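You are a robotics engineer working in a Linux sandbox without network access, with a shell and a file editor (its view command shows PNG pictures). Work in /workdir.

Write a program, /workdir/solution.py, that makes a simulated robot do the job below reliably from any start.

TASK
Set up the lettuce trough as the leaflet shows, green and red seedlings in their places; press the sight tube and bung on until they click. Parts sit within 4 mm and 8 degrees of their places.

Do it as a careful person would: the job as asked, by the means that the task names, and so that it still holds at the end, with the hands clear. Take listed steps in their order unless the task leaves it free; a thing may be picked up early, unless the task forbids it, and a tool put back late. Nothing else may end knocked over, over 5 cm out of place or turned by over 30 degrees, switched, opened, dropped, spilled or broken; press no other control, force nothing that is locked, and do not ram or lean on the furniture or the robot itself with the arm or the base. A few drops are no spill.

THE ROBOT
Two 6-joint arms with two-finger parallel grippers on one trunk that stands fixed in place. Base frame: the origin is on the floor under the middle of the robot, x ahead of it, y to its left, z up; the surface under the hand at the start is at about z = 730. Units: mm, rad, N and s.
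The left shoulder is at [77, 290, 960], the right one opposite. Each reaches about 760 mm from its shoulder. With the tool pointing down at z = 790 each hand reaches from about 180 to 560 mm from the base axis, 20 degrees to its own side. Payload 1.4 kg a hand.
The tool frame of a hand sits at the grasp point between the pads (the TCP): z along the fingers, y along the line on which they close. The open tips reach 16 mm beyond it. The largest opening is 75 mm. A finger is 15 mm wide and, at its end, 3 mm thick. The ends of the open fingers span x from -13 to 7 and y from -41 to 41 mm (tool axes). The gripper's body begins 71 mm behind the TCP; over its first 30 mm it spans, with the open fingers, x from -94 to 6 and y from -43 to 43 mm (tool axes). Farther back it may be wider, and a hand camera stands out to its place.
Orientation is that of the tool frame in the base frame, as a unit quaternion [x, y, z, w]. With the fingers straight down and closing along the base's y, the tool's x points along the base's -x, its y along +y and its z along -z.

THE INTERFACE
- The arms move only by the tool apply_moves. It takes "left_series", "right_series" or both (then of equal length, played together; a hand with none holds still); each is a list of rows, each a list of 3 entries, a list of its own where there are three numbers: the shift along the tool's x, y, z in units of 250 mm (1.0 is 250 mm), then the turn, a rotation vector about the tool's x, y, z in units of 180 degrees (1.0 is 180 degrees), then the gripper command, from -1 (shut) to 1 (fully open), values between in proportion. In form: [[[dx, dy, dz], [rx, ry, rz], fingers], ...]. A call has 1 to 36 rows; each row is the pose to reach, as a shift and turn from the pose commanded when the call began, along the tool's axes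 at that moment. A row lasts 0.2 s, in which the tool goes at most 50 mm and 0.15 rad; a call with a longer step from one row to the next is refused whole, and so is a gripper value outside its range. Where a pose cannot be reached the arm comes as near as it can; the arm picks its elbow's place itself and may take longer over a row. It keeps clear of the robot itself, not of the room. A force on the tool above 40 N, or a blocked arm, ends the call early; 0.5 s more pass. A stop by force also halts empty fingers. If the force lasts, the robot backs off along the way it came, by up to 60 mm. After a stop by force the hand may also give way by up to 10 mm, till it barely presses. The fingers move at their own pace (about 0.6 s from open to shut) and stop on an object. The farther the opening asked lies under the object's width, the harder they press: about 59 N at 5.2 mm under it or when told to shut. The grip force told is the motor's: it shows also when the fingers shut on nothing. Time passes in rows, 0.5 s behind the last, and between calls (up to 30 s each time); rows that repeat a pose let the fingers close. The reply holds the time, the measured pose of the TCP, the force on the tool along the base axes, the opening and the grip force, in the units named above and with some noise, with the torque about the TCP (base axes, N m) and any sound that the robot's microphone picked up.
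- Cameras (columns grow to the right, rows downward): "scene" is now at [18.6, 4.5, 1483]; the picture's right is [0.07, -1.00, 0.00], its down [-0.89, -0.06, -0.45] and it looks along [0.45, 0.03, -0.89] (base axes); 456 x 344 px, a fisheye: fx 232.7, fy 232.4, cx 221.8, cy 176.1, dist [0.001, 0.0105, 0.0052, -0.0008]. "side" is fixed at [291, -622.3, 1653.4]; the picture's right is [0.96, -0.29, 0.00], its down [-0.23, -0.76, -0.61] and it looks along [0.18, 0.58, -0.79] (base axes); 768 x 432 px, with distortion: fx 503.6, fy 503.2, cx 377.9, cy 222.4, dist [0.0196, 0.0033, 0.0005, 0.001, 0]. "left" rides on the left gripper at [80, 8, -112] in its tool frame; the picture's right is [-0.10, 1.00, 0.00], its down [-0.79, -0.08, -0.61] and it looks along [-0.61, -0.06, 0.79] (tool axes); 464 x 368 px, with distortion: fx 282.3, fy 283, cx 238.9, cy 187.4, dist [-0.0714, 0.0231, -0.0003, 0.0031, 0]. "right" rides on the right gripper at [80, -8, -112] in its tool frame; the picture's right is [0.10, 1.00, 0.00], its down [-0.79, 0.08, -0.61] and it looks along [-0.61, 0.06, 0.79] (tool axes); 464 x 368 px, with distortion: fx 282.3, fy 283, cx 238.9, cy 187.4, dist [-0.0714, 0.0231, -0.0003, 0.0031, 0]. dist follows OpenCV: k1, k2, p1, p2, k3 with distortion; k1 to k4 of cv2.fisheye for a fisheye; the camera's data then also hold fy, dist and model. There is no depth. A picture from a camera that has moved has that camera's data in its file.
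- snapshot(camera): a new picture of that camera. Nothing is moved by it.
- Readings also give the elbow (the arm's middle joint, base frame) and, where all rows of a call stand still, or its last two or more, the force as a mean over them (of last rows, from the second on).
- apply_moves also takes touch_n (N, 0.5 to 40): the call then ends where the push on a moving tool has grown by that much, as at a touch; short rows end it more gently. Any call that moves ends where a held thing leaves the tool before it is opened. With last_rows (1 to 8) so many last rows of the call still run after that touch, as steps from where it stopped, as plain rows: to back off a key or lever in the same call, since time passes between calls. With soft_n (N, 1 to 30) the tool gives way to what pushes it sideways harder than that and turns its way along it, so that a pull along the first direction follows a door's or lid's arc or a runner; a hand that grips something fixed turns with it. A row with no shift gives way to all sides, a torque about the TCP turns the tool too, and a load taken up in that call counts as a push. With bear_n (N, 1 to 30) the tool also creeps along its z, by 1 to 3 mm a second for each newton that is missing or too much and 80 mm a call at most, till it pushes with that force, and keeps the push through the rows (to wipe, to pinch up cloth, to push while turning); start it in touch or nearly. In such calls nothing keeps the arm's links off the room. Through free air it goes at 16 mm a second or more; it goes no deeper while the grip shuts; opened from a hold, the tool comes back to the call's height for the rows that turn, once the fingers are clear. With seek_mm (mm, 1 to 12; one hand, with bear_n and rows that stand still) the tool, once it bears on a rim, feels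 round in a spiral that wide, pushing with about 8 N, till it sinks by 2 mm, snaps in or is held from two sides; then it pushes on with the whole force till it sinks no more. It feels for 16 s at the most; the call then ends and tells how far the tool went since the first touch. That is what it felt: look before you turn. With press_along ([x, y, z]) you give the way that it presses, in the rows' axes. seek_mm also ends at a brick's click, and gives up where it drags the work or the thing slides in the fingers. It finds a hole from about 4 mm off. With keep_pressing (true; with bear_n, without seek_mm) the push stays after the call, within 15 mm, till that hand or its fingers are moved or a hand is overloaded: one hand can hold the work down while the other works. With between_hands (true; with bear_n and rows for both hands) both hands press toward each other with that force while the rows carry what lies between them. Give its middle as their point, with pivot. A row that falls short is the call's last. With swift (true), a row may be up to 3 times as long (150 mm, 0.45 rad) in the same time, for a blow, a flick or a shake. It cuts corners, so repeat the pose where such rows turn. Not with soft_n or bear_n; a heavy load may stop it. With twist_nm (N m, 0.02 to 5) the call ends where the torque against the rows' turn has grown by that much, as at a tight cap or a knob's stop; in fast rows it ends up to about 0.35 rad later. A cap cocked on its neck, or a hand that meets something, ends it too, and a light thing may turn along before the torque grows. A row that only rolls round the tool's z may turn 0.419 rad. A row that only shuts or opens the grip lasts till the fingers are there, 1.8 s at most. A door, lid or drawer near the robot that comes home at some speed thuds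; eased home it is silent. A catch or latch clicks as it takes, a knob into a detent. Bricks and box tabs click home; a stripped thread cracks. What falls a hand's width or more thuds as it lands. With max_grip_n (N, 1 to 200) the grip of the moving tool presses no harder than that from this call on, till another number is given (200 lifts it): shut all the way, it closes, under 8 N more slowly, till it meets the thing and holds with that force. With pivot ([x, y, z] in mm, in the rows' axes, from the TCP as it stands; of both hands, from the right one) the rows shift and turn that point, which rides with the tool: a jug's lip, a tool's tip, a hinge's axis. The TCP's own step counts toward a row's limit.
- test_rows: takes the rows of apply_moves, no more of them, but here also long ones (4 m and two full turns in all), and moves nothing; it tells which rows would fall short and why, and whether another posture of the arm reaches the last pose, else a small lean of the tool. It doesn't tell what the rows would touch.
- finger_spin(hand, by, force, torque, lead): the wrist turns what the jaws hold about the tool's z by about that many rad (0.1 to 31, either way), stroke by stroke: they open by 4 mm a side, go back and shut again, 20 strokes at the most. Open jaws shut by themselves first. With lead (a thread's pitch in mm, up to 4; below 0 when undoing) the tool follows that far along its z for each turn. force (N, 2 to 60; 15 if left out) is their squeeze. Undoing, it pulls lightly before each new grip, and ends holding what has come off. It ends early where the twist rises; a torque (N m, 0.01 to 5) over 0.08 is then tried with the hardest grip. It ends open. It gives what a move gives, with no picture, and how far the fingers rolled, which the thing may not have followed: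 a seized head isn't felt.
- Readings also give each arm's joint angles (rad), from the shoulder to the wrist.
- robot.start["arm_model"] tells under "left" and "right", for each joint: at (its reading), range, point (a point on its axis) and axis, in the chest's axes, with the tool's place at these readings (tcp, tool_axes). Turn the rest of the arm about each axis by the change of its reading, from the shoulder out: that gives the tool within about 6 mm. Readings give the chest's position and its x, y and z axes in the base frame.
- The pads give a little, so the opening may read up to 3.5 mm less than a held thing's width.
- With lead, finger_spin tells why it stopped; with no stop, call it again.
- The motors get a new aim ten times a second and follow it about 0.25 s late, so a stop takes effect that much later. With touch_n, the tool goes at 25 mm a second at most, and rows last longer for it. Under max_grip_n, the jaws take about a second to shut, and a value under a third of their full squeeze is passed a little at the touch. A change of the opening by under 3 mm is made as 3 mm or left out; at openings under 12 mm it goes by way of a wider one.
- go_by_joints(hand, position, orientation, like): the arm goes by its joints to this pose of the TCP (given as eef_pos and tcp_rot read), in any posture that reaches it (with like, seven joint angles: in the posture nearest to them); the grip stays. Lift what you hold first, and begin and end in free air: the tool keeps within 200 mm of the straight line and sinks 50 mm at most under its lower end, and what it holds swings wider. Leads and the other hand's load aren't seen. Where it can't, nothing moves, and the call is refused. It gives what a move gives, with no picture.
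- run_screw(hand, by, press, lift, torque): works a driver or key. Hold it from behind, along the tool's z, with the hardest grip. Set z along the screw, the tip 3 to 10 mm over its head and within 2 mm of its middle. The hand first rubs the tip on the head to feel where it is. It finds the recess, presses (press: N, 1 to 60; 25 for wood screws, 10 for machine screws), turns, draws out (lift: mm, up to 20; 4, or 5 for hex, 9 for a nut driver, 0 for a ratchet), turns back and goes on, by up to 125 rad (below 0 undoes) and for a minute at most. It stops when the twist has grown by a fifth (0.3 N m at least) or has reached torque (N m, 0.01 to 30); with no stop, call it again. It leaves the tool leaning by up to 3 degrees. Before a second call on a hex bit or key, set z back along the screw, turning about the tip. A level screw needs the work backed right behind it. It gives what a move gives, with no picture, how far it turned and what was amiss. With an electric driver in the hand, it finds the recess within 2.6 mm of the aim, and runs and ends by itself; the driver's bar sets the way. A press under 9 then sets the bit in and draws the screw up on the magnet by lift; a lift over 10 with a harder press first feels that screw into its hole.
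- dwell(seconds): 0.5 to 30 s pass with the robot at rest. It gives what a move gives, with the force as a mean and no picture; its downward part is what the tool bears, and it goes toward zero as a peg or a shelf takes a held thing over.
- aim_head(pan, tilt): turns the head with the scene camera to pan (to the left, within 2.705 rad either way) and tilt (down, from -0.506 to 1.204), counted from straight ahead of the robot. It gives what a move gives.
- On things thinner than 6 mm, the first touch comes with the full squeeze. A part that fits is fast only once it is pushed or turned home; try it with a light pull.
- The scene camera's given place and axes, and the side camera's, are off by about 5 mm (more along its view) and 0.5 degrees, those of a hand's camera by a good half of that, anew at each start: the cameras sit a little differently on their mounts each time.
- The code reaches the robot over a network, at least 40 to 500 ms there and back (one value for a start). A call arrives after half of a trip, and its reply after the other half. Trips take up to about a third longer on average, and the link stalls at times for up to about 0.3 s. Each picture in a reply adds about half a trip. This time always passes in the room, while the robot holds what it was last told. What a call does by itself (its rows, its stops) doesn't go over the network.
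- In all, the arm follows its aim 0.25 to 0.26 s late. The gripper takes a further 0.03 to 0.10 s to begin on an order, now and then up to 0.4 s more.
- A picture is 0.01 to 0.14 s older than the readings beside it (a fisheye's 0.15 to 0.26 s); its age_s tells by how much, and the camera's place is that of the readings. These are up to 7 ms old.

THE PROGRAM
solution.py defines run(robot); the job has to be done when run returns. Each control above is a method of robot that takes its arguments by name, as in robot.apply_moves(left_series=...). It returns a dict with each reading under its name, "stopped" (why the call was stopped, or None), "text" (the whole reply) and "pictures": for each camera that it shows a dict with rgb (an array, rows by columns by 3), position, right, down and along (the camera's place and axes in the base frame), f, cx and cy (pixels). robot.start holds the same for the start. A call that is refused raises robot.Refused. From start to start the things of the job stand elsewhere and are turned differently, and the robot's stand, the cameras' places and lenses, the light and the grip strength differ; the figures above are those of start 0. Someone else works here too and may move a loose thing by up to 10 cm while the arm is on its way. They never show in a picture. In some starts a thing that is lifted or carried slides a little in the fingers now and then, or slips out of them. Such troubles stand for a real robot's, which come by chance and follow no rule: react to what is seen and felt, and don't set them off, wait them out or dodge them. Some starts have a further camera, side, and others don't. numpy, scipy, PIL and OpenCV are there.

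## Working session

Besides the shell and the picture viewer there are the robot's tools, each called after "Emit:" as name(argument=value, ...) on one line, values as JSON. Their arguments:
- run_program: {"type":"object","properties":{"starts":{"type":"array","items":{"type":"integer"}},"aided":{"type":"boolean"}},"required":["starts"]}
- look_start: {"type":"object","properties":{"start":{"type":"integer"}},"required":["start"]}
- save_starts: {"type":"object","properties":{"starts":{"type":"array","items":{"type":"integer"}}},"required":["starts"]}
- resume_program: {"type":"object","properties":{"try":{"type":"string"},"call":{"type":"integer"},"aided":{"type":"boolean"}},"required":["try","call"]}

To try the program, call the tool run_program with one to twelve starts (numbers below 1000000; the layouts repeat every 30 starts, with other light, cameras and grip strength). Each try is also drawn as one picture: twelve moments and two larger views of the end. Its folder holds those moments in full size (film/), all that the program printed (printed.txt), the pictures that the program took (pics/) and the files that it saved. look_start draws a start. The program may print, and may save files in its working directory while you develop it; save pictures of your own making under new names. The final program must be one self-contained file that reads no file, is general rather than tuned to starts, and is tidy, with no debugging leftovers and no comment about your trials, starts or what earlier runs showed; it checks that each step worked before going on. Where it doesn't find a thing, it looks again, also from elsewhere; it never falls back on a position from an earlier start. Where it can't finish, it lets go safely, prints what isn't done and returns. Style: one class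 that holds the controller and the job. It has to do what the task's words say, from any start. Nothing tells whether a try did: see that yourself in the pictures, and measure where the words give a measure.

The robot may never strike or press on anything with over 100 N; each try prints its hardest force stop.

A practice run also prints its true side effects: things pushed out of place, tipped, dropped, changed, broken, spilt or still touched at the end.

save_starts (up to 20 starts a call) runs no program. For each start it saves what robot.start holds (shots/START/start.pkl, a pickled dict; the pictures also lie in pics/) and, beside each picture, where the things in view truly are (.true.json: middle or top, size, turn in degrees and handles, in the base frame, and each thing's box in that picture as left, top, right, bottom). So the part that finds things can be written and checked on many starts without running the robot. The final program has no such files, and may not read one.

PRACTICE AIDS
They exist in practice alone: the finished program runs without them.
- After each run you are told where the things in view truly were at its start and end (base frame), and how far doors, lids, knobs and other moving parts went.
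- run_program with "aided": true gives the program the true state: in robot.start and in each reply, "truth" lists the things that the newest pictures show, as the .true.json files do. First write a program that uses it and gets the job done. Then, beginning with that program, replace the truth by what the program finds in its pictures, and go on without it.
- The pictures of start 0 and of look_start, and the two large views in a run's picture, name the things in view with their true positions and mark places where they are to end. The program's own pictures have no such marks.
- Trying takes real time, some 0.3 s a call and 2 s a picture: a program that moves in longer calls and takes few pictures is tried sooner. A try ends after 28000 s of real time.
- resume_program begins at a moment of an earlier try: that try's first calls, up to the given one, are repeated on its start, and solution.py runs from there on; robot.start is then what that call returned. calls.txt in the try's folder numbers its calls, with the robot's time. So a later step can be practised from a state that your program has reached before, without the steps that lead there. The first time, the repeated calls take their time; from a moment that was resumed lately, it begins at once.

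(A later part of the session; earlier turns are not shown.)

```bash
cd /workdir/dev; wc -l src/*.py; cat src/00_head.py src/10_geom.py
```

```text
   64 src/00_head.py
  301 src/10_geom.py
  126 src/20_filter.py
  223 src/30_vision.py
  124 src/35_look.py
  161 src/40_move.py
  261 src/50_job.py
 1260 total
"""Sets up the lettuce trough: float, lid, net cups, seedlings, bung and sight tube.

One Kalman filter holds the places of all things together with the errors of both arms and of the
cameras. Every picture corrects it by matching the outlines of the parts. Units: mm, rad, N.
"""
from types import SimpleNamespace as Record

import cv2
import numpy as np
from scipy.spatial import ConvexHull
from scipy.spatial.transform import Rotation

# The robot. Lists run over the six joints that turn, from the shoulder to the wrist.
TABLE_HEIGHT = 730.0
JOINTS = [0, 1, 3, 4, 5, 6]
STIFFNESS = np.array([80.0, 80.0, 80.0, 10.0, 10.0, 10.0]) * 1000   # N mm per rad
FRICTION = np.array([7.5, 24.0, 15.0, 15.0, 12.0, 11.0]) / 1000     # first guess of a moving joint's lag
RUN_UP = np.array([8.0, 16.0, 14.0, 16.0, 12.0, 12.0]) / 1000       # shortest stroke that ends cleanly
MID_POSTURE = np.array([0.0, 0.8, 1.3, 0.5, 1.57, 0.0])
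STRAIGHTEST_ELBOW, EASY_ELBOW = 0.55, 1.1
TURNS = np.radians([0, 12, -12, 24, -24, 36, -36, 50, -50])   # of a hand, away from its arm's line
WIDEST = 75.0
FINGERTIP = np.array([6.0, 0.0, 15.0])
# Cuts through a finger: z, x of its far edge and its thickness. Its near edge is at x = 7.
FINGER = np.array([[15, -3.5, 2.8], [5, -13, 4.5], [-13, -25, 7.3], [-38, -42, 18], [-54, -44, 25], [-64, -44, 25]])
# The fingers' outlines as the right hand's camera sees them, y counted from the pad.
FINGER_OUTLINES = {
    1: [[7.4, 24.3, -63.5], [6.2, 25.5, -54.6], [6.8, 7.4, -12.9], [6.6, 2.8, 14.1], [6.2, 0.2, 14.5],
        [-3.4, 0, 14], [-12.9, 0, 5], [-28.2, 0, -17.1], [-42.3, 0, -38.5]],
    -1: [[-38.1, 0, -36], [-27.7, 0, -17.4], [-13.9, 0, 5.2], [-3.5, 0, 14.8], [6.4, 0, 14.4],
         [6.4, -2.6, 14.2], [7.1, -7.1, -13.5], [7, -22.2, -49.6], [7, -22.9, -54.4], [5.9, -23.7, -71]]}

# The kit. The frame of a part lies in the middle of its foot; trough and lid have the fittings at -y.
RIM_HEIGHT, LID_SEAT, FLOOR_HEIGHT, RING_HEIGHT = 66.5, 61.5, 4.0, 14.5
PLATE_BOTTOM, PLATE_TOP, SPIGOT_TOP = 6.0, 10.0, 17.0
CUP_SHOULDER, CUP_FLOOR, CUP_TOP = 33.0, 2.0, 44.0
BUNG_SHOULDER, TUBE_SEAT = 7.5, 11.0
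CUP_HOLES = [(x, y) for x in (44.0, -44.0) for y in (108.0, 30.0, -48.0)]
FILL_HOLE, SPIGOT = (-30.0, -118.0), (30.0, -118.0)
PLANTING = ["red", "green", "red", "green", "red", "green"]   # the leaflet's view from above, as CUP_HOLES
# Taking: the fingertips hover, then go to the height bite, give or take play; there the part has that width.
# Placing: with its foot at entry above the seat, and within tolerance of its axis, a part meets its opening.
# It is let go at release above the seat, or at most drop higher.
FIELDS = "count height radius weight hover bite play width grip entry tolerance release drop".split()
PARTS = {kind: Record(**dict(zip(FIELDS, values))) for kind, values in {
    "float": (1, 88, 13, 0.1, 45, 62, 7, 6, 40, 10.5, 2.0, 0, 6),
    "lid": (1, 33, 82, 2.6, 62, 15, 6, 70, 200, 27, 2.0, 0, 2),
    "cup": (6, 44, 25, 0.1, 35, 29, 4.5, 50, 10, 33, 3.5, 7, 7),
    "seedling": (6, 77, 16, 0.1, 58, 34, 4, 32, 6, 42, 3.5, 15, 6),
    "bung": (1, 20, 18, 0.1, 35, 11, 2, 36, 200, 7.5, 1.8, 0, 4.5),
    "tube": (1, 45, 13, 0.1, 40, 22, 6, 25, 45, 7, 1.8, 0, 4.5)}.items()}
PRESSES = [(6, 12), (17,), (21,), (25, 29, 33, 33)]   # N, row by row; each group is followed by listening

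# Colours as (brightness, red - green, blue - green) of log values, relative to the mat.
WHITE, BLACK, SOIL = (0.35, 0.16, -0.05), (-1.2, 0.09, 0.02), (-1.15, 0.38, -0.31)
ORANGE, BLUE, SCARLET = (-0.15, 0.58, -0.9), (-0.18, -0.28, 0.5), (-0.64, 1.0, -0.08)
SLATE = (-0.55, 0.02, 0.12)
LEAVES = {"red": (-1.2, 0.7, -0.08), "green": (-0.9, -0.22, -0.8)}
# Mixes of red, green and blue in which a part stands out from what lies behind it.
LIGHTER, DARKER = (0.34, 0.33, 0.33), (-0.34, -0.33, -0.33)
REDDER, BLUER, YELLOWER = (1.0, -0.5, -0.5), (-0.7, -0.3, 1.0), (0.7, 0.0, -0.7)
BROWNER, GREYER, COOLER = (0.2, -0.5, -0.7), (-0.5, -0.7, 0.2), (-1.5, 0.6, 0.9)


def rot(vector):
    return cv2.Rodrigues(np.asarray(vector, float))[0]


def rotvec(matrix):
    return Rotation.from_matrix(matrix).as_rotvec()


def pose(position=(0, 0, 0), axes=np.eye(3)):
    place = np.eye(4)
    place[:3, :3], place[:3, 3] = axes, position
    return place


def nudge(step):
    return pose(step[:3], rot(step[3:]))


def inverse(place):
    return pose(-place[:3, :3].T @ place[:3, 3], place[:3, :3].T)


def carry(place, points):
    return np.asarray(points) @ place[:3, :3].T + place[:3, 3]


def raised(place, height):
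    return pose([0, 0, height]) @ place


def between(start, end, share):
    turn = rotvec(start[:3, :3].T @ end[:3, :3])
    return pose(start[:3, 3] + share * (end[:3, 3] - start[:3, 3]), start[:3, :3] @ rot(share * turn))


def apart(start, end):
    """Distance and angle between two poses."""
    return np.linalg.norm(end[:3, 3] - start[:3, 3]), np.linalg.norm(rotvec(start[:3, :3].T @ end[:3, :3]))


def lean(place):
    return np.arccos(np.clip(place[2, 2], -1, 1))


def heading(place):
    return np.arctan2(-place[0, 1], place[1, 1])


def hand_axes(yaw, tilt):
    """Tool axes with a level closing line and the fingers leaning ahead by tilt."""
    return rot([0, 0, yaw]) @ rot([0, -tilt, 0]) @ np.diag([-1.0, 1.0, -1.0])


def twists(place):
    """Turns a small step in a frame's own axes into a motion (v, w) that moves a point X by v + w x X."""
    axes = place[:3, :3]
    return np.block([[axes, np.cross(place[:3, 3], axes.T).T], [np.zeros((3, 3)), axes]])


def unit(vectors):
    return vectors / (np.linalg.norm(vectors, axis=-1, keepdims=True) + 1e-12)


def forward(arm, joints):
    """The tool's pose at these joint angles, with a point on each joint's axis and that axis."""
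    link, points, axes = np.eye(4), [], []
    for point, axis, angle in zip(arm.points, arm.axes, joints - arm.at):
        points.append(carry(link, point))
        axes.append(link[:3, :3] @ axis)
        turn = rot(axis * angle)
        link = link @ pose(point - turn @ point, turn)
    return link @ arm.home, np.array(points), np.array(axes)


def backward(arm, goal, joints):
    """Joint angles near the given ones that put the tool at goal, and by how far they miss it."""
    for _ in range(30):
        tool, points, axes = forward(arm, joints)
        error = np.r_[goal[:3, 3] - tool[:3, 3], 200 * rotvec(goal[:3, :3] @ tool[:3, :3].T)]
        if np.abs(error).max() < 0.02:
            break
        slope = np.c_[np.cross(axes, tool[:3, 3] - points), 200 * axes].T
        step = np.linalg.solve(slope.T @ slope + 20 * np.eye(6), slope.T @ error)
        joints = np.clip(joints + step * min(1, 0.3 / np.abs(step).max()), arm.lowest, arm.highest)
    return joints, np.linalg.norm(error)


def weight_torques(arm, joints):
    """Rough torque of the arm's own weight on each joint, in N m."""
    tool, points, axes = forward(arm, joints)
    middles = np.vstack([points[0], (points[1:4] + points[2:5]) / 2, points[5], points[5] + 50 * tool[:3, 2]])
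    weights = np.outer([0, 1.5, 1.0, 0.45, 0.4, 0.6], [0, 0, -9.81e-3])
    return np.array([axes[j] @ np.cross(middles[j:] - points[j], weights[j:]).sum(0) for j in range(6)])


def circle(radius, z, centre=(0, 0), corners=24):
    angles = np.arange(corners) * 2 * np.pi / corners
    radius *= 1 + (np.pi / corners) ** 2 / 3
    return np.c_[centre[0] + radius * np.cos(angles), centre[1] + radius * np.sin(angles), np.full(corners, z)]


def lathe(*profile, centre=(0, 0), corners=24):
    return np.vstack([circle(radius, z, centre, corners) for radius, z in profile])


def lattice(xs, ys, zs):
    return np.array([[x, y, z] for x in xs for y in ys for z in zs], float)


def rectangle(x, y, z):
    return np.array([[x, y, z], [x, -y, z], [-x, -y, z], [-x, y, z]], float)


def solid(points, cue=None, colour=None, hollow=False):
    """A convex piece. With a cue its outline is looked for; a hollow one neither hides nor blocks."""
    hull = ConvexHull(points)
    faces, corner = np.nonzero(hull.neighbors > np.arange(len(hull.simplices))[:, None])
    centre = points.mean(0)
    return Record(points=points, cue=cue, colour=colour, hollow=hollow, centre=centre, faces=hull.equations,
                  radius=np.linalg.norm(points - centre, axis=1).max(),
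                  planes=np.unique(hull.equations.round(3), axis=0),
                  sides=np.c_[faces, hull.neighbors[faces, corner]],
                  starts=points[hull.simplices[faces, (corner + 1) % 3]],
                  ends=points[hull.simplices[faces, (corner + 2) % 3]])


def rim(points, cue, wall=0.0, wall_weight=0.3):
    """A level edge that runs with the material on its right, above a wall of that height."""
    return Record(starts=points, ends=np.roll(points, -1, 0), cue=cue, wall=wall, wall_weight=wall_weight)


def shape(solids=(), rims=(), lines=(), slack=0.25):
    """Slack is how far the real outline may lie from this one."""
    return Record(solids=solids, rims=rims, lines=lines, slack=slack)


def kit_shapes():
    plate = PLATE_TOP - PLATE_BOTTOM
    holes = [circle(22.3, PLATE_TOP, hole) for hole in CUP_HOLES] + [circle(14, PLATE_TOP, FILL_HOLE)]
    tub = np.vstack([rectangle(x - inset, y - inset, z) for x, y in ((79.5, 144.5), (74.5, 149.5))
                     for inset, z in ((2.5, 0), (0, 2.5), (0, RIM_HEIGHT))])
    walls = [lattice((k * 77, k * 80), (-146, 146), (0, RIM_HEIGHT)) for k in (-1, 1)]
    walls += [lattice((-76, 76), (k * 147, k * 150), (0, RIM_HEIGHT)) for k in (-1, 1)]
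    return {
        "mat": shape(rims=[rim(rectangle(169.5, 429, 0), COOLER, 2, 0.3)], slack=1.0),
        "trough": shape([solid(tub, GREYER, SLATE, hollow=True), *map(solid, walls),
                         solid(lathe((18, FLOOR_HEIGHT), (18, RING_HEIGHT), centre=SPIGOT), LIGHTER, hollow=True)],
                        [rim(circle(14, RING_HEIGHT, SPIGOT), LIGHTER, 0, 0)], slack=0.35),
        "lid": shape([solid(lattice((-82, 82), (-152, 152), (PLATE_BOTTOM, PLATE_TOP))),
                      solid(lattice((-5, 5), (-35, 35), (PLATE_TOP, 33))),
                      solid(lathe((9, PLATE_TOP), (9, SPIGOT_TOP), centre=SPIGOT, corners=12))],
                     [rim(edge, LIGHTER, plate) for edge in holes + [rectangle(82, 152, PLATE_TOP)]]
                     + [rim(circle(5.6, SPIGOT_TOP, SPIGOT), LIGHTER, 0, 0.5)]),
        "float": shape([solid(lathe((11.9, 0), (12.9, 1), (12.9, 29), (10.9, 31)), LIGHTER, WHITE),
                        solid(lathe((2.9, 31), (2.9, 83.5), (0.8, 87.5), corners=12), REDDER, SCARLET)]),
        "cup": shape([solid(lathe((25.1, CUP_SHOULDER), (25.1, CUP_TOP - 1), (24.1, CUP_TOP)), DARKER, BLACK),
                      solid(lathe((16.8, 0), (21, CUP_SHOULDER)), DARKER, BLACK)]),
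        "seedling": shape([solid(lathe((13.3, 0), (16, 40), (15.7, 47.5)), BROWNER, SOIL),
                           solid(lathe((5, 49), (15, 58), (15, 68), (5, 77), corners=8))], slack=0.4),
        "planted": shape([solid(lathe((13.3, 0), (16, 47.5))), solid(lathe((5, 49), (17, 58), (17, 70), (5, 79), corners=8))]),
        "bung": shape([solid(lathe((18.1, BUNG_SHOULDER), (18.1, 18), (16.1, 20)), YELLOWER, ORANGE),
                       solid(lathe((13, 0), (13, BUNG_SHOULDER)))]),
        "tube": shape([solid(lathe((12, 40), (12, 43), (10.2, 45)), BLUER, BLUE),
                       solid(lathe((12.2, 0), (12.2, 5)), BLUER), solid(lathe((11.4, 5), (11.4, 40)))]),
    }


def finger_points(sign):
    return np.array([[x, sign * y, z] for z, far, thick in FINGER for x in (7, far) for y in (0, thick)])


def hand_cloud(opening):
    """Balls (x, y, z, radius) over a hand's surface; the fingertips, which work close to things, count less."""
    balls = []
    for z in (15, 5, -5, -15, -27, -40, -54):
        far, thick = (np.interp(-z, -FINGER[:, 0], FINGER[:, k]) for k in (1, 2))
        sides = [sign * (opening / 2 + y) for sign in (1, -1) for y in (0, thick)]
        balls += [[*point, -6 if z > 0 else 0] for point in lattice(np.linspace(7, far, 3), sides, [z])]
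    balls += [[*point, 0] for point in lattice((7, -25, -60, -94), np.linspace(-62, 62, 9), (-64, -82, -100))]
    balls += [[-44, 0, z, 40] for z in (-120, -160, -200)] + [[x, 0, -119, 9] for x in range(0, 80, 12)]
    return np.array(balls + [[86, y, -120, 17] for y in (-7, 7)], float)


def outline(form, eye, gap):
    """Points on a shape's outline as seen from eye, about gap (rad) apart, or None if it shows none."""
    pieces = [(line[:-1], line[1:], DARKER, 1.0, -1) for line in form.lines]
    for index, piece in enumerate(form.solids):
        if piece.cue is not None:
            front = piece.faces @ np.r_[eye, 1] > 0
            border = front[piece.sides[:, 0]] != front[piece.sides[:, 1]]
            starts, ends = piece.starts[border], piece.ends[border]
            flip = (np.cross(starts - eye, ends - eye) @ (piece.centre - eye) < 0)[:, None]
            pieces.append((np.where(flip, ends, starts), np.where(flip, starts, ends), piece.cue, 1.0, index))
    for edge in form.rims:
        if eye[2] > edge.starts[0, 2] + 5:
            outward = unit(np.cross([0, 0, 1], edge.ends - edge.starts))
            walled = (outward * unit(eye - edge.starts)).sum(1) > 0.1
            # Close by, the foot of the wall shows as an edge of its own; from afar it blurs with the top.
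            close = edge.wall > 0.8 * gap * np.linalg.norm(eye - edge.starts, axis=1).min()
            drop = [0, 0, edge.wall if close else edge.wall / 2]
            pieces.append((edge.starts[~walled], edge.ends[~walled], edge.cue, 1.0, -1))
            pieces.append((edge.starts[walled] - drop, edge.ends[walled] - drop, edge.cue, edge.wall_weight, -1))
    columns = []
    for starts, ends, cue, weight, index in pieces:
        if len(starts) and weight:
            lengths = np.linalg.norm(unit(starts - eye) - unit(ends - eye), axis=1) + 1e-9
            count = max(4, int(lengths.sum() / gap))
            along = np.interp((np.arange(count) + 0.5) / count * lengths.sum(), np.r_[0, lengths.cumsum()],
                              np.arange(len(lengths) + 1))
            k = along.astype(int)
            columns.append((starts[k] + (along - k)[:, None] * (ends - starts)[k], unit(ends - starts)[k],
                            np.tile(cue, (count, 1)), np.full(count, weight), np.full(count, index)))
    if not columns:
        return None
    return Record(**dict(zip(("points", "tangents", "cues", "weights", "pieces"), map(np.concatenate, zip(*columns)))))


def subset(edges, keep):
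    return Record(**{name: column[keep] for name, column in vars(edges).items()})


def crossed(piece, eye, points, grow, beyond):
    """Which rays from the eye enter a solid, grown by a margin, before they are that far beyond their point."""
    lengths = np.linalg.norm(points - eye, axis=1)
    rays = (points - eye) / lengths[:, None]
    offset = piece.centre - eye
    hit = offset @ offset - (rays @ offset) ** 2 < (piece.radius + grow) ** 2
    if hit.any():
        slopes = rays[hit] @ piece.planes[:, :3].T
        steps = (grow - piece.planes @ np.r_[eye, 1]) / np.where(slopes == 0, 1e-12, slopes)
        enter, leave = np.where(slopes < 0, steps, 0).max(1), np.where(slopes >= 0, steps, 1e9).min(1)
        hit[hit] = (enter < leave) & (enter < lengths[hit] + beyond)
    return hit


def project(picture, points):
    """Pixels of points given in the camera's axes."""
    depth = np.maximum(points[..., 2], 1.0)
    x, y, d = points[..., 0] / depth, points[..., 1] / depth, picture["dist"]
    r2 = x * x + y * y
    if picture["model"] == "fisheye":
        radius = np.sqrt(r2) + 1e-12
        angle = np.arctan(radius)
        scale = angle * np.polyval([*d[::-1], 1], angle ** 2) / radius
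        u, v = x * scale, y * scale
    else:
        scale = 1 + r2 * (d[0] + r2 * (d[1] + r2 * d[4]))
        u = x * scale + 2 * d[2] * x * y + d[3] * (r2 + 2 * x * x)
        v = y * scale + d[2] * (r2 + 2 * y * y) + 2 * d[3] * x * y
    return np.stack([picture["f"] * u + picture["cx"], picture["fy"] * v + picture["cy"]], -1)


def framed(picture, points, border=4):
    pixels = project(picture, points)
    size = np.array(picture["rgb"].shape[1::-1])
    inside = ((pixels > border) & (pixels < size - 1 - border)).all(-1)
    return inside & (points[..., 2] > 25) & (np.hypot(points[..., 0], points[..., 1]) < 1.5 * points[..., 2])


def given_pose(picture):
    axes = np.array([picture["right"], picture["down"], picture["along"]]).T
    return pose(picture["position"], Rotation.from_matrix(axes).as_matrix())


def sample(image, pixels):
    grid = np.atleast_2d(pixels[..., 0]).astype(np.float32), np.atleast_2d(pixels[..., 1]).astype(np.float32)
    return cv2.remap(image, *grid, cv2.INTER_LINEAR, borderMode=cv2.BORDER_REPLICATE).reshape(*pixels.shape[:-1], -1)


def tone(logs):
    return np.stack([logs.mean(-1), logs[..., 0] - logs[..., 1], logs[..., 2] - logs[..., 1]], -1)


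def likeness(tones, colour):
    spread = np.array([0.3, 0.12, 0.15]) + 0.3 * np.abs(colour)
    return np.exp(-0.5 * (((tones - colour) / spread) ** 2).sum(-1))


def contrast(view, pixels, normals, cues, half=1.5):
    """How well the picture shows an edge at these pixels, from -0.3 to 1."""
    step = sample(view.logs, pixels - half * normals) - sample(view.logs, pixels + half * normals)
    return np.clip((step * cues).sum(-1) / 0.25, -0.3, 1)


def find_edges(view, pixels, normals, cues, reach):
    """The offset of the best edge along each normal, within its reach, and that edge's strength."""
    steps = np.arange(-reach.max() - 1.5, reach.max() + 1.6, 0.5)
    line = pixels[:, None] + steps[:, None] * normals[:, None]
    across = (normals[:, ::-1] * [-1, 1])[:, None]
    profile = sum(sample(view.image, line + k * across) for k in (-1, 0, 1)) / 3
    value = (profile * cues[:, None]).sum(2)
    slope = (value[:, :-4] - value[:, 4:] + value[:, 1:-3] - value[:, 3:-1]) / 2
    strength, steps = slope / (profile.mean(2)[:, 2:-2] + 20), steps[2:-2]
    score = (np.minimum(strength, 0.25) + 0.3 * strength) * np.exp(-0.5 * (steps / reach[:, None]) ** 2)
    peak = (slope[:, 1:-1] >= slope[:, :-2]) & (slope[:, 1:-1] > slope[:, 2:]) & (abs(steps[1:-1]) <= reach[:, None])
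    best, rows = np.where(peak, score[:, 1:-1], -1).argmax(1) + 1, np.arange(len(pixels))
    before, top, after = (slope[rows, best + k] for k in (-1, 0, 1))
    offset = steps[best] + 0.5 * np.clip(0.5 * (before - after) / np.minimum(before - 2 * top + after, -1e-6), -1, 1)
    return offset, np.where(peak[rows, best - 1], strength[rows, best], 0)
```

```bash
cd /workdir/dev; cat src/20_filter.py src/30_vision.py
```

```text
class TroughJob:
    """Estimates where everything is, moves the arms and does the job."""

    def __init__(self, robot):
        self.robot = robot
        self.reading = robot.start
        self.state, self.spread = np.zeros(0), np.zeros((0, 0))
        self.shapes = kit_shapes()
        self.table = self.new_body(None, pose([0, 0, TABLE_HEIGHT]), [0, 0, 12, 0, 0, 0])
        self.head = self.new_body(None, np.eye(4), [6, 6, 8, 0.016, 0.012, 0.012], name="scene", mat_tone=None)
        self.left, self.right = self.new_arm("left", 1), self.new_arm("right", -1)
        self.things = [self.new_thing(kind) for kind in ("trough", "mat")]
        self.things += [self.new_thing(kind) for kind, part in PARTS.items() for _ in range(part.count)]
        self.trough, self.mat, self.lid = (self.all_of(kind)[0] for kind in ("trough", "mat", "lid"))
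        self.seats = self.leaflet_steps()
        self.snapped = False

    def leaflet_steps(self):
        def seat(kind, parent, spot, colour=None):
            return Record(kind=kind, parent=parent, spot=np.array(spot), colour=colour, thing=None)
        cup_foot = PLATE_TOP - CUP_SHOULDER
        planting = sorted(zip(CUP_HOLES, PLANTING), key=lambda pair: -pair[0][0] - pair[0][1])
        return [seat("float", self.trough, (*SPIGOT, FLOOR_HEIGHT)), seat("lid", self.trough, (0, 0, LID_SEAT)),
                *[seat("cup", self.lid, (*hole, cup_foot)) for hole in CUP_HOLES[2::-1] + CUP_HOLES[:2:-1]],
                *[seat("seedling", self.lid, (*hole, cup_foot + CUP_FLOOR), colour) for hole, colour in planting],
                seat("bung", self.lid, (*FILL_HOLE, PLATE_TOP - BUNG_SHOULDER)),
                seat("tube", self.lid, (*SPIGOT, TUBE_SEAT))]

    # ---- The filter: unknowns, and the frames that depend on them

    def allot(self, sigmas):
        slots = np.arange(len(sigmas)) + len(self.state)
        self.state = np.r_[self.state, np.zeros(len(sigmas))]
        self.spread = np.pad(self.spread, (0, len(sigmas)))
        self.spread[slots, slots] = np.square(sigmas)
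        return slots

    def new_body(self, parent, base, sigmas, **more):
        """A frame that lies near base in its parent's frame."""
        return Record(key=object(), parent=parent, base=base, slots=self.allot(sigmas), side=None, **more)

    def new_thing(self, kind):
        return self.new_body(self.table, np.eye(4), [0] * 6, kind=kind, form=self.shapes[kind], lost=True,
                             sought=False, seated=False, votes=dict.fromkeys(LEAVES, 0.0))

    def known(self):
        """The things that aren't lost and don't ride on a lost trough."""
        return [thing for thing in self.things if not thing.lost and not (thing.seated and self.trough.lost)]

    def all_of(self, kind):
        return [thing for thing in self.things if thing.kind == kind]

    def new_arm(self, side, sign):
        start, model = self.robot.start, self.robot.start["arm_model"][side]
        chest = pose(start["chest position"], Rotation.from_matrix(np.transpose(start["chest axes"])).as_matrix())
        limits, at = np.array(model["range"])[JOINTS], np.array(model["at"])[JOINTS]
        home = chest @ pose(model["tcp"], Rotation.from_matrix(np.transpose(model["tool_axes"])).as_matrix())
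        arm = Record(
            side=side, sign=sign, at=at, lowest=limits[:, 0], highest=limits[:, 1], home=home,
            points=carry(chest, np.array(model["point"])[JOINTS]),
            axes=unit(np.array(model["axis"])[JOINTS] @ chest[:3, :3].T),
            joints=at, joints_seen=at, way=np.zeros(6), command=home, opening=WIDEST, held=None,
            width=start[side + "_gripper_width"], lag=np.array([-FRICTION, FRICTION]), strokes=np.zeros((2, 6)),
            # Per joint: zero, scale, give under weight, backlash, and what changes with every move.
            joint_errors=np.array([self.allot(np.broadcast_to(sigmas, 6)) for sigmas in (
                0.035, 0.015, [0.003, 0.003, 0.005, 0.01, 0.01, 0.01], 0.003, 0.002)]),
            foot_errors=self.allot([6, 6, 6, 0.01, 0.01, 0.01]), tool_errors=self.allot([2, 2, 2, 0.01, 0.01, 0.01]))
        arm.camera = self.new_body(arm, inverse(home) @ given_pose(start["pictures"][side]),
                                   [2.5, 2.5, 3.5, 0.004, 0.004, 0.004], name=side, mat_tone=None)
        arm.fingers = [self.new_body(arm, np.eye(4), [0] * 6, kind="finger", sign=k, form=shape(
            [solid(finger_points(k))], lines=[(np.array(FINGER_OUTLINES[-k * sign]) * [1, -sign, 1])[::sign]]))
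            for k in (1, -1)]
        arm.palm = self.new_body(arm, np.eye(4), [0] * 6, kind="palm",
                                 form=shape([solid(lattice((-94, 7), (-62, 62), (-130, -63)))]))
        return arm

    def joint_terms(self, arm, joints, way):
        """What each joint error is multiplied by."""
        return np.array([np.ones(6), joints - MID_POSTURE, weight_torques(arm, joints), way, np.ones(6)])

    def foot(self, arm):
        return pose(arm.points[0]) @ nudge(self.state[arm.foot_errors]) @ pose(-arm.points[0])

    def frame(self, body):
        """The true pose of a body or a hand, and the motion that each unknown gives it."""
        motions = np.zeros((6, len(self.state)))
        if body is None:
            return np.eye(4), motions
        if body.side:
            terms = self.joint_terms(body, body.joints, body.way)
            tool, points, axes = forward(body, body.joints + (terms * self.state[body.joint_errors]).sum(0))
            place = self.foot(body) @ tool @ nudge(self.state[body.tool_errors])
            motions[:, body.joint_errors] = np.c_[np.cross(points, axes), axes].T[:, None] * terms
            motions[:, body.foot_errors] = twists(pose(body.points[0]))
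            motions[:, body.tool_errors] = twists(place)
            return place, motions
        place, motions = self.frame(body.parent)
        place = place @ body.base @ nudge(self.state[body.slots])
        motions[:, body.slots] = twists(place)
        return place, motions

    def place(self, body):
        return self.frame(body)[0]

    def loosen(self, body, sigmas, pivot=np.eye(4)):
        """Adds doubt about a body's place, along and about the axes of a pivot given in its own frame."""
        modes = twists(pivot) * sigmas
        self.spread[np.ix_(body.slots, body.slots)] += modes @ modes.T

    def assume(self, body, parent, place, sigmas, pivot=np.eye(4)):
        """Forgets where a body was and takes it to be near this place, riding on parent."""
        body.parent, body.base = parent, inverse(self.place(parent)) @ place
        self.state[body.slots] = 0
        self.spread[body.slots] = self.spread[:, body.slots] = 0
        self.loosen(body, sigmas, pivot)

    def let_drift(self, arm):
        """The part of an arm's error that no term explains changes as the arm moves."""
        kept = np.exp(-np.linalg.norm(arm.joints - arm.joints_seen) / 0.3)
        slots, arm.joints_seen = arm.joint_errors[-1], arm.joints
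        self.state[slots] *= kept
        self.spread[slots] *= kept
        self.spread[:, slots] *= kept
        self.spread[slots, slots] += (1 - kept ** 2) * np.square([0.002, 0.003, 0.003, 0.004, 0.004, 0.004]) + 0.0007 ** 2
        self.spread[arm.tool_errors, arm.tool_errors] += np.square([0.2, 0.2, 0.2, 0.0003, 0.0003, 0.0003])

    # ---- Seeing

    def take(self, camera):
        picture = self.robot.snapshot(camera=camera.name)["pictures"][camera.name]
        if camera.parent:
            arm = camera.parent
            arm.joints = backward(arm, given_pose(picture) @ inverse(camera.base), arm.joints)[0]
        else:
            camera.base = given_pose(picture)
        for arm in (self.left, self.right):
            self.let_drift(arm)
            for finger in arm.fingers:
                finger.base = pose([0, finger.sign * arm.width / 2, 0])
        image = picture["rgb"].astype(np.float32)
        return Record(camera=camera, picture=picture, image=image, logs=np.log(cv2.GaussianBlur(image, (0, 0), 0.6) + 8))

    def screens(self, view):
        """All that can hide something: bodies with their inverse poses, and balls that cover the arms."""
        bodies, balls = self.known(), []
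        for arm in (self.left, self.right):
            bodies += [*arm.fingers, arm.palm]
            if arm is not view.camera.parent:
                tool, joints = self.place(arm), forward(arm, arm.joints)[1]
                chain = np.vstack([joints[1:], carry(tool, [-44, 0, -90])])
                balls += [[*point, 62] for a, b in zip(chain, chain[1:]) for point in np.linspace(a, b, 6)]
                balls += [[*carry(tool, [x, 0, -120]), 26] for x in (10, 35, 60, 88)]
        return [(body, inverse(self.place(body))) for body in bodies], np.array(balls)

    def in_sight(self, view, points, screens, spared=(), support=None):
        camera = self.place(view.camera)
        eye, (bodies, balls) = camera[:3, 3], screens
        seen = framed(view.picture, carry(inverse(camera), points))
        rays, offsets = unit(points - eye), balls[:, :3] - eye
        along = rays @ offsets.T
        seen &= ~(((offsets ** 2).sum(1) - along ** 2 < balls[:, 3] ** 2) & (along > 0)
                  & (along < np.linalg.norm(points - eye, axis=1)[:, None])).any(1)
        for body, into in bodies:
            if body not in spared and seen.any():
                origin, targets = carry(into, eye), carry(into, points[seen])
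                covered = np.zeros(len(targets), bool)
                for piece in body.form.solids:
                    if not piece.hollow:
                        grow = 1 + np.linalg.norm(piece.centre - origin) / view.picture["f"]
                        covered |= crossed(piece, origin, targets, grow * (body is not support), -1 - grow)
                seen[seen] = ~covered
        return seen

    def own_edges(self, view, form, place, gap):
        """The outline of a shape, without what its own pieces hide or back."""
        eye = carry(inverse(place), self.place(view.camera)[:3, 3])
        edges = outline(form, eye, gap / view.picture["f"])
        if edges is None or form.lines:
            return edges
        keep = np.ones(len(edges.points), bool)
        for index, piece in enumerate(form.solids):
            if not piece.hollow:
                others = edges.pieces != index
                backs = piece.cue is not None or not form.rims
                keep[others] &= ~crossed(piece, eye, edges.points[others], -0.3, 100 if backs else -9)
        return subset(edges, keep)

    def visible_edges(self, view, bodies):
        screens, found = self.screens(view), []
        for body in bodies:
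            place = self.place(body)
            edges = self.own_edges(view, body.form, place, 2.5 if view.camera is self.head else 4.5)
            if edges is not None:
                spared = [*body.parent.fingers, body.parent.palm] if body.kind == "finger" else [body]
                edges = subset(edges, self.in_sight(view, carry(place, edges.points), screens, spared, body.parent))
            if edges is not None and len(edges.points) >= 4:
                found.append((body, edges))
        return found

    def draw(self, view, place, edges):
        """Where edge points fall in the picture, and the outward normals there."""
        into = inverse(self.place(view.camera)) @ place
        pixels = project(view.picture, carry(into, edges.points))
        along = unit(project(view.picture, carry(into, edges.points + 0.1 * edges.tangents)) - pixels)
        return pixels, along[:, ::-1] * [1, -1]

    def linearise(self, view, found):
        """For each body: its edges' pixels and normals, how they move with it, and how it moves with the unknowns."""
        camera, camera_motions = self.frame(view.camera)
        into, parts = inverse(camera), []
        for body, edges in found:
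            place, motions = self.frame(body)
            points = carry(place, edges.points)
            centre, local = points.mean(0), carry(into, points)
            pixels = project(view.picture, local)
            along = unit(project(view.picture, local + 0.1 * edges.tangents @ (into @ place)[:3, :3].T) - pixels)
            shifts = np.stack([project(view.picture, local + 0.01 * axis) - pixels for axis in camera[:3, :3]], -1) * 100
            slopes = np.concatenate([shifts, np.cross((points - centre)[:, None], shifts)], -1)
            parts.append(Record(body=body, edges=edges, pixels=pixels, normals=along[:, ::-1] * [1, -1], slopes=slopes,
                                motions=twists(pose(-centre)) @ (motions - camera_motions)))
        return parts

    def rough_guesses(self, view, found):
        """Searches the three ways in which the picture is least certain; gives the best few states."""
        parts = self.linearise(view, found)
        values, vectors = np.linalg.eigh(self.spread)
        root = vectors * np.sqrt(np.maximum(values, 0))
        columns = [np.concatenate(column) for column in zip(*[
            (part.pixels, part.normals, part.edges.cues, part.edges.weights, part.slopes @ (part.motions @ root))
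            for part in parts])]
        pixels, normals, cues, weights, flow = (column[::1 + len(column) // 250] for column in columns)
        _, sizes, ways = np.linalg.svd(flow.reshape(-1, len(root)) / np.sqrt(len(pixels)), full_matrices=False)
        if sizes[0] < 1.5:
            return [self.state.copy()]
        stride = max(1.5, np.cbrt(np.prod(6 * sizes[:3]) / 12000))
        grid = lattice(*[np.arange(-int(3 * size / stride), int(3 * size / stride) + 1) * stride / size for size in sizes[:3]])
        flow = flow @ ways[:3].T
        scores = np.concatenate([
            contrast(view, pixels + np.einsum("nij,hj->hni", flow, block), normals, cues, max(2, stride)) @ weights
            for block in np.array_split(grid, 1 + len(grid) // 2000)]) / weights.sum() - 0.008 * (grid ** 2).sum(1)
        guesses = []
        while len(guesses) < 3 and scores.max() > -1:
            best = grid[scores.argmax()]
            scores[np.linalg.norm((grid - best) * sizes[:3], axis=1) < 2.5 * stride] = -1
            guesses.append(self.state + root @ (best @ ways[:3]))
        return guesses

    def refine(self, view, bodies, prior):
        """Iterated Kalman update from the present state; gives the new spread and each body's part in it."""
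        spread, parts = self.spread, []
        for number, limit in enumerate((7, 5, 3, 2, 2)):
            if number in (0, 2):
                found = self.visible_edges(view, bodies)
            parts = self.linearise(view, found)
            if not parts:
                break
            motions = np.vstack([part.motions for part in parts])
            reach_out = self.spread @ motions.T
            doubt = motions @ reach_out
            moved = (motions @ (self.state - prior)).reshape(-1, 6)
            for k, part in enumerate(parts):
                part.rows = np.einsum("ni,nij->nj", part.normals, part.slopes)
                sigma = np.sqrt(abs(((part.rows @ doubt[6 * k:6 * k + 6, 6 * k:6 * k + 6]) * part.rows).sum(1)))
                part.reach = np.clip(1.5 + 3 * sigma, 2, limit)
                part.misses, strength = find_edges(view, part.pixels, part.normals, part.edges.cues, part.reach)
                part.trust = np.clip(strength / 0.1, 0, 1) * (strength > 0.03)
                part.wanted = part.misses + part.rows @ moved[k]
            for sharpness in (1.0, 0.5, 0.35, 0.3):
                knowledge, pull = np.zeros_like(doubt), np.zeros(len(doubt))
                for k, part in enumerate(parts):
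                    weights = part.trust * part.edges.weights / (1 + (part.misses / part.reach / sharpness) ** 2) ** 2
                    weights = weights / (0.25 * part.reach) ** 2
                    # The true outline may be shifted a little, and blur makes it look wider or narrower.
                    rows = np.c_[part.rows, np.ones(len(weights))]
                    square, slack = rows.T @ (rows * weights[:, None]), part.body.form.slack
                    easing = np.linalg.inv(np.eye(7) + square * np.square([slack] * 3 + [0.002] * 3 + [0.3]))
                    knowledge[6 * k:6 * k + 6, 6 * k:6 * k + 6] = (easing @ square)[:6, :6]
                    pull[6 * k:6 * k + 6] = (easing @ rows.T @ (weights * part.wanted))[:6]
                gain = reach_out @ np.linalg.inv(np.eye(len(doubt)) + knowledge @ doubt)
                self.state = prior + gain @ pull
                for part in parts:
                    part.misses = part.wanted - part.rows @ (part.motions @ (self.state - prior))
            spread = self.spread - gain @ knowledge @ reach_out.T
        for part in parts:
            part.matched = (part.trust > 0) & (abs(part.misses) < 1.3)
            part.match = np.average(part.matched, weights=part.edges.weights)
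        return (spread + spread.T) / 2, parts

    def align(self, view, bodies):
        """Corrects the filter by the outlines of these bodies, and gives each one's part in that."""
        found, prior, best = self.visible_edges(view, bodies), self.state.copy(), None
        if not found:
            return []
        for guess in self.rough_guesses(view, found):
            self.state = guess
            spread, parts = self.refine(view, bodies, prior)
            match = np.concatenate([part.matched for part in parts] + [[0]]).mean()
            if best is None or match > best[0] + 0.03:
                best = match, self.state, spread, parts
            if match > 0.7:
                break
        _, self.state, self.spread, parts = best
        return parts

    def tones(self, view, points):
        """The colours at these points, relative to the mat's."""
        pixels = project(view.picture, carry(inverse(self.place(view.camera)), points))
        return tone(sample(view.logs, pixels)) - view.camera.mat_tone

    def learn_light(self, view):
        if self.mat.lost or self.trough.lost:
            return
        points = carry(self.place(self.mat), lattice(np.linspace(-155, 155, 14), np.linspace(-415, 415, 34), [0]))
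        points = points[(abs(carry(inverse(self.place(self.trough)), points)[:, :2]) > [85, 155]).any(1)]
        points = points[self.in_sight(view, points, self.screens(view))]
        if len(points) >= (4 if view.camera.mat_tone is None else 25):
            view.camera.mat_tone = np.zeros(3)
            view.camera.mat_tone = np.median(self.tones(view, points), axis=0)

    def colour_match(self, view, form, edges, place, shifts=np.zeros((1, 3))):
        """For each shift and edge point, how well the colour inside that point fits; nan where it has none."""
        fits = np.full((len(shifts), len(edges.points)), np.nan)
        for index, piece in enumerate(form.solids):
            mine = edges.pieces == index
            if piece.colour is not None and mine.any() and view.camera.mat_tone is not None:
                inner = carry(place, edges.points[mine] + 0.5 * (piece.centre - edges.points[mine]))
                fits[:, mine] = likeness(self.tones(view, inner + shifts[:, None]), piece.colour)
        return fits

    def sweep(self, view, kind, starts, half, stride):
        """Slides a shape's outline over the square about each start; gives (score, place), the best first."""
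        form, screens, results = self.shapes[kind], self.screens(view), []
        steps = np.arange(-half, half + 0.1, stride)
        shifts, into = lattice(steps, steps, [0]), inverse(self.place(view.camera))
        for place in starts:
            edges = self.own_edges(view, form, place, 2.0 if not form.rims else 8.0)
            seen = np.zeros(1) if edges is None else self.in_sight(view, carry(place, edges.points), screens)
            if seen.mean() < 0.35 or form.solids and not seen[edges.pieces == 0].any() and not form.rims:
                continue
            edges = subset(edges, seen)
            pixels = project(view.picture, carry(into, carry(place, edges.points) + shifts[:, None]))
            scores = contrast(view, pixels, self.draw(view, place, edges)[1], edges.cues) @ edges.weights
            scores *= seen.mean() ** 0.25 / edges.weights.sum()
            fits = self.colour_match(view, form, edges, place, shifts)
            if not np.isnan(fits).all():
                scores *= np.sqrt(np.nanmean(fits, axis=1))
            results.append((scores.max(), pose(shifts[scores.argmax()]) @ place))
        return sorted(results, key=lambda result: -result[0])
```

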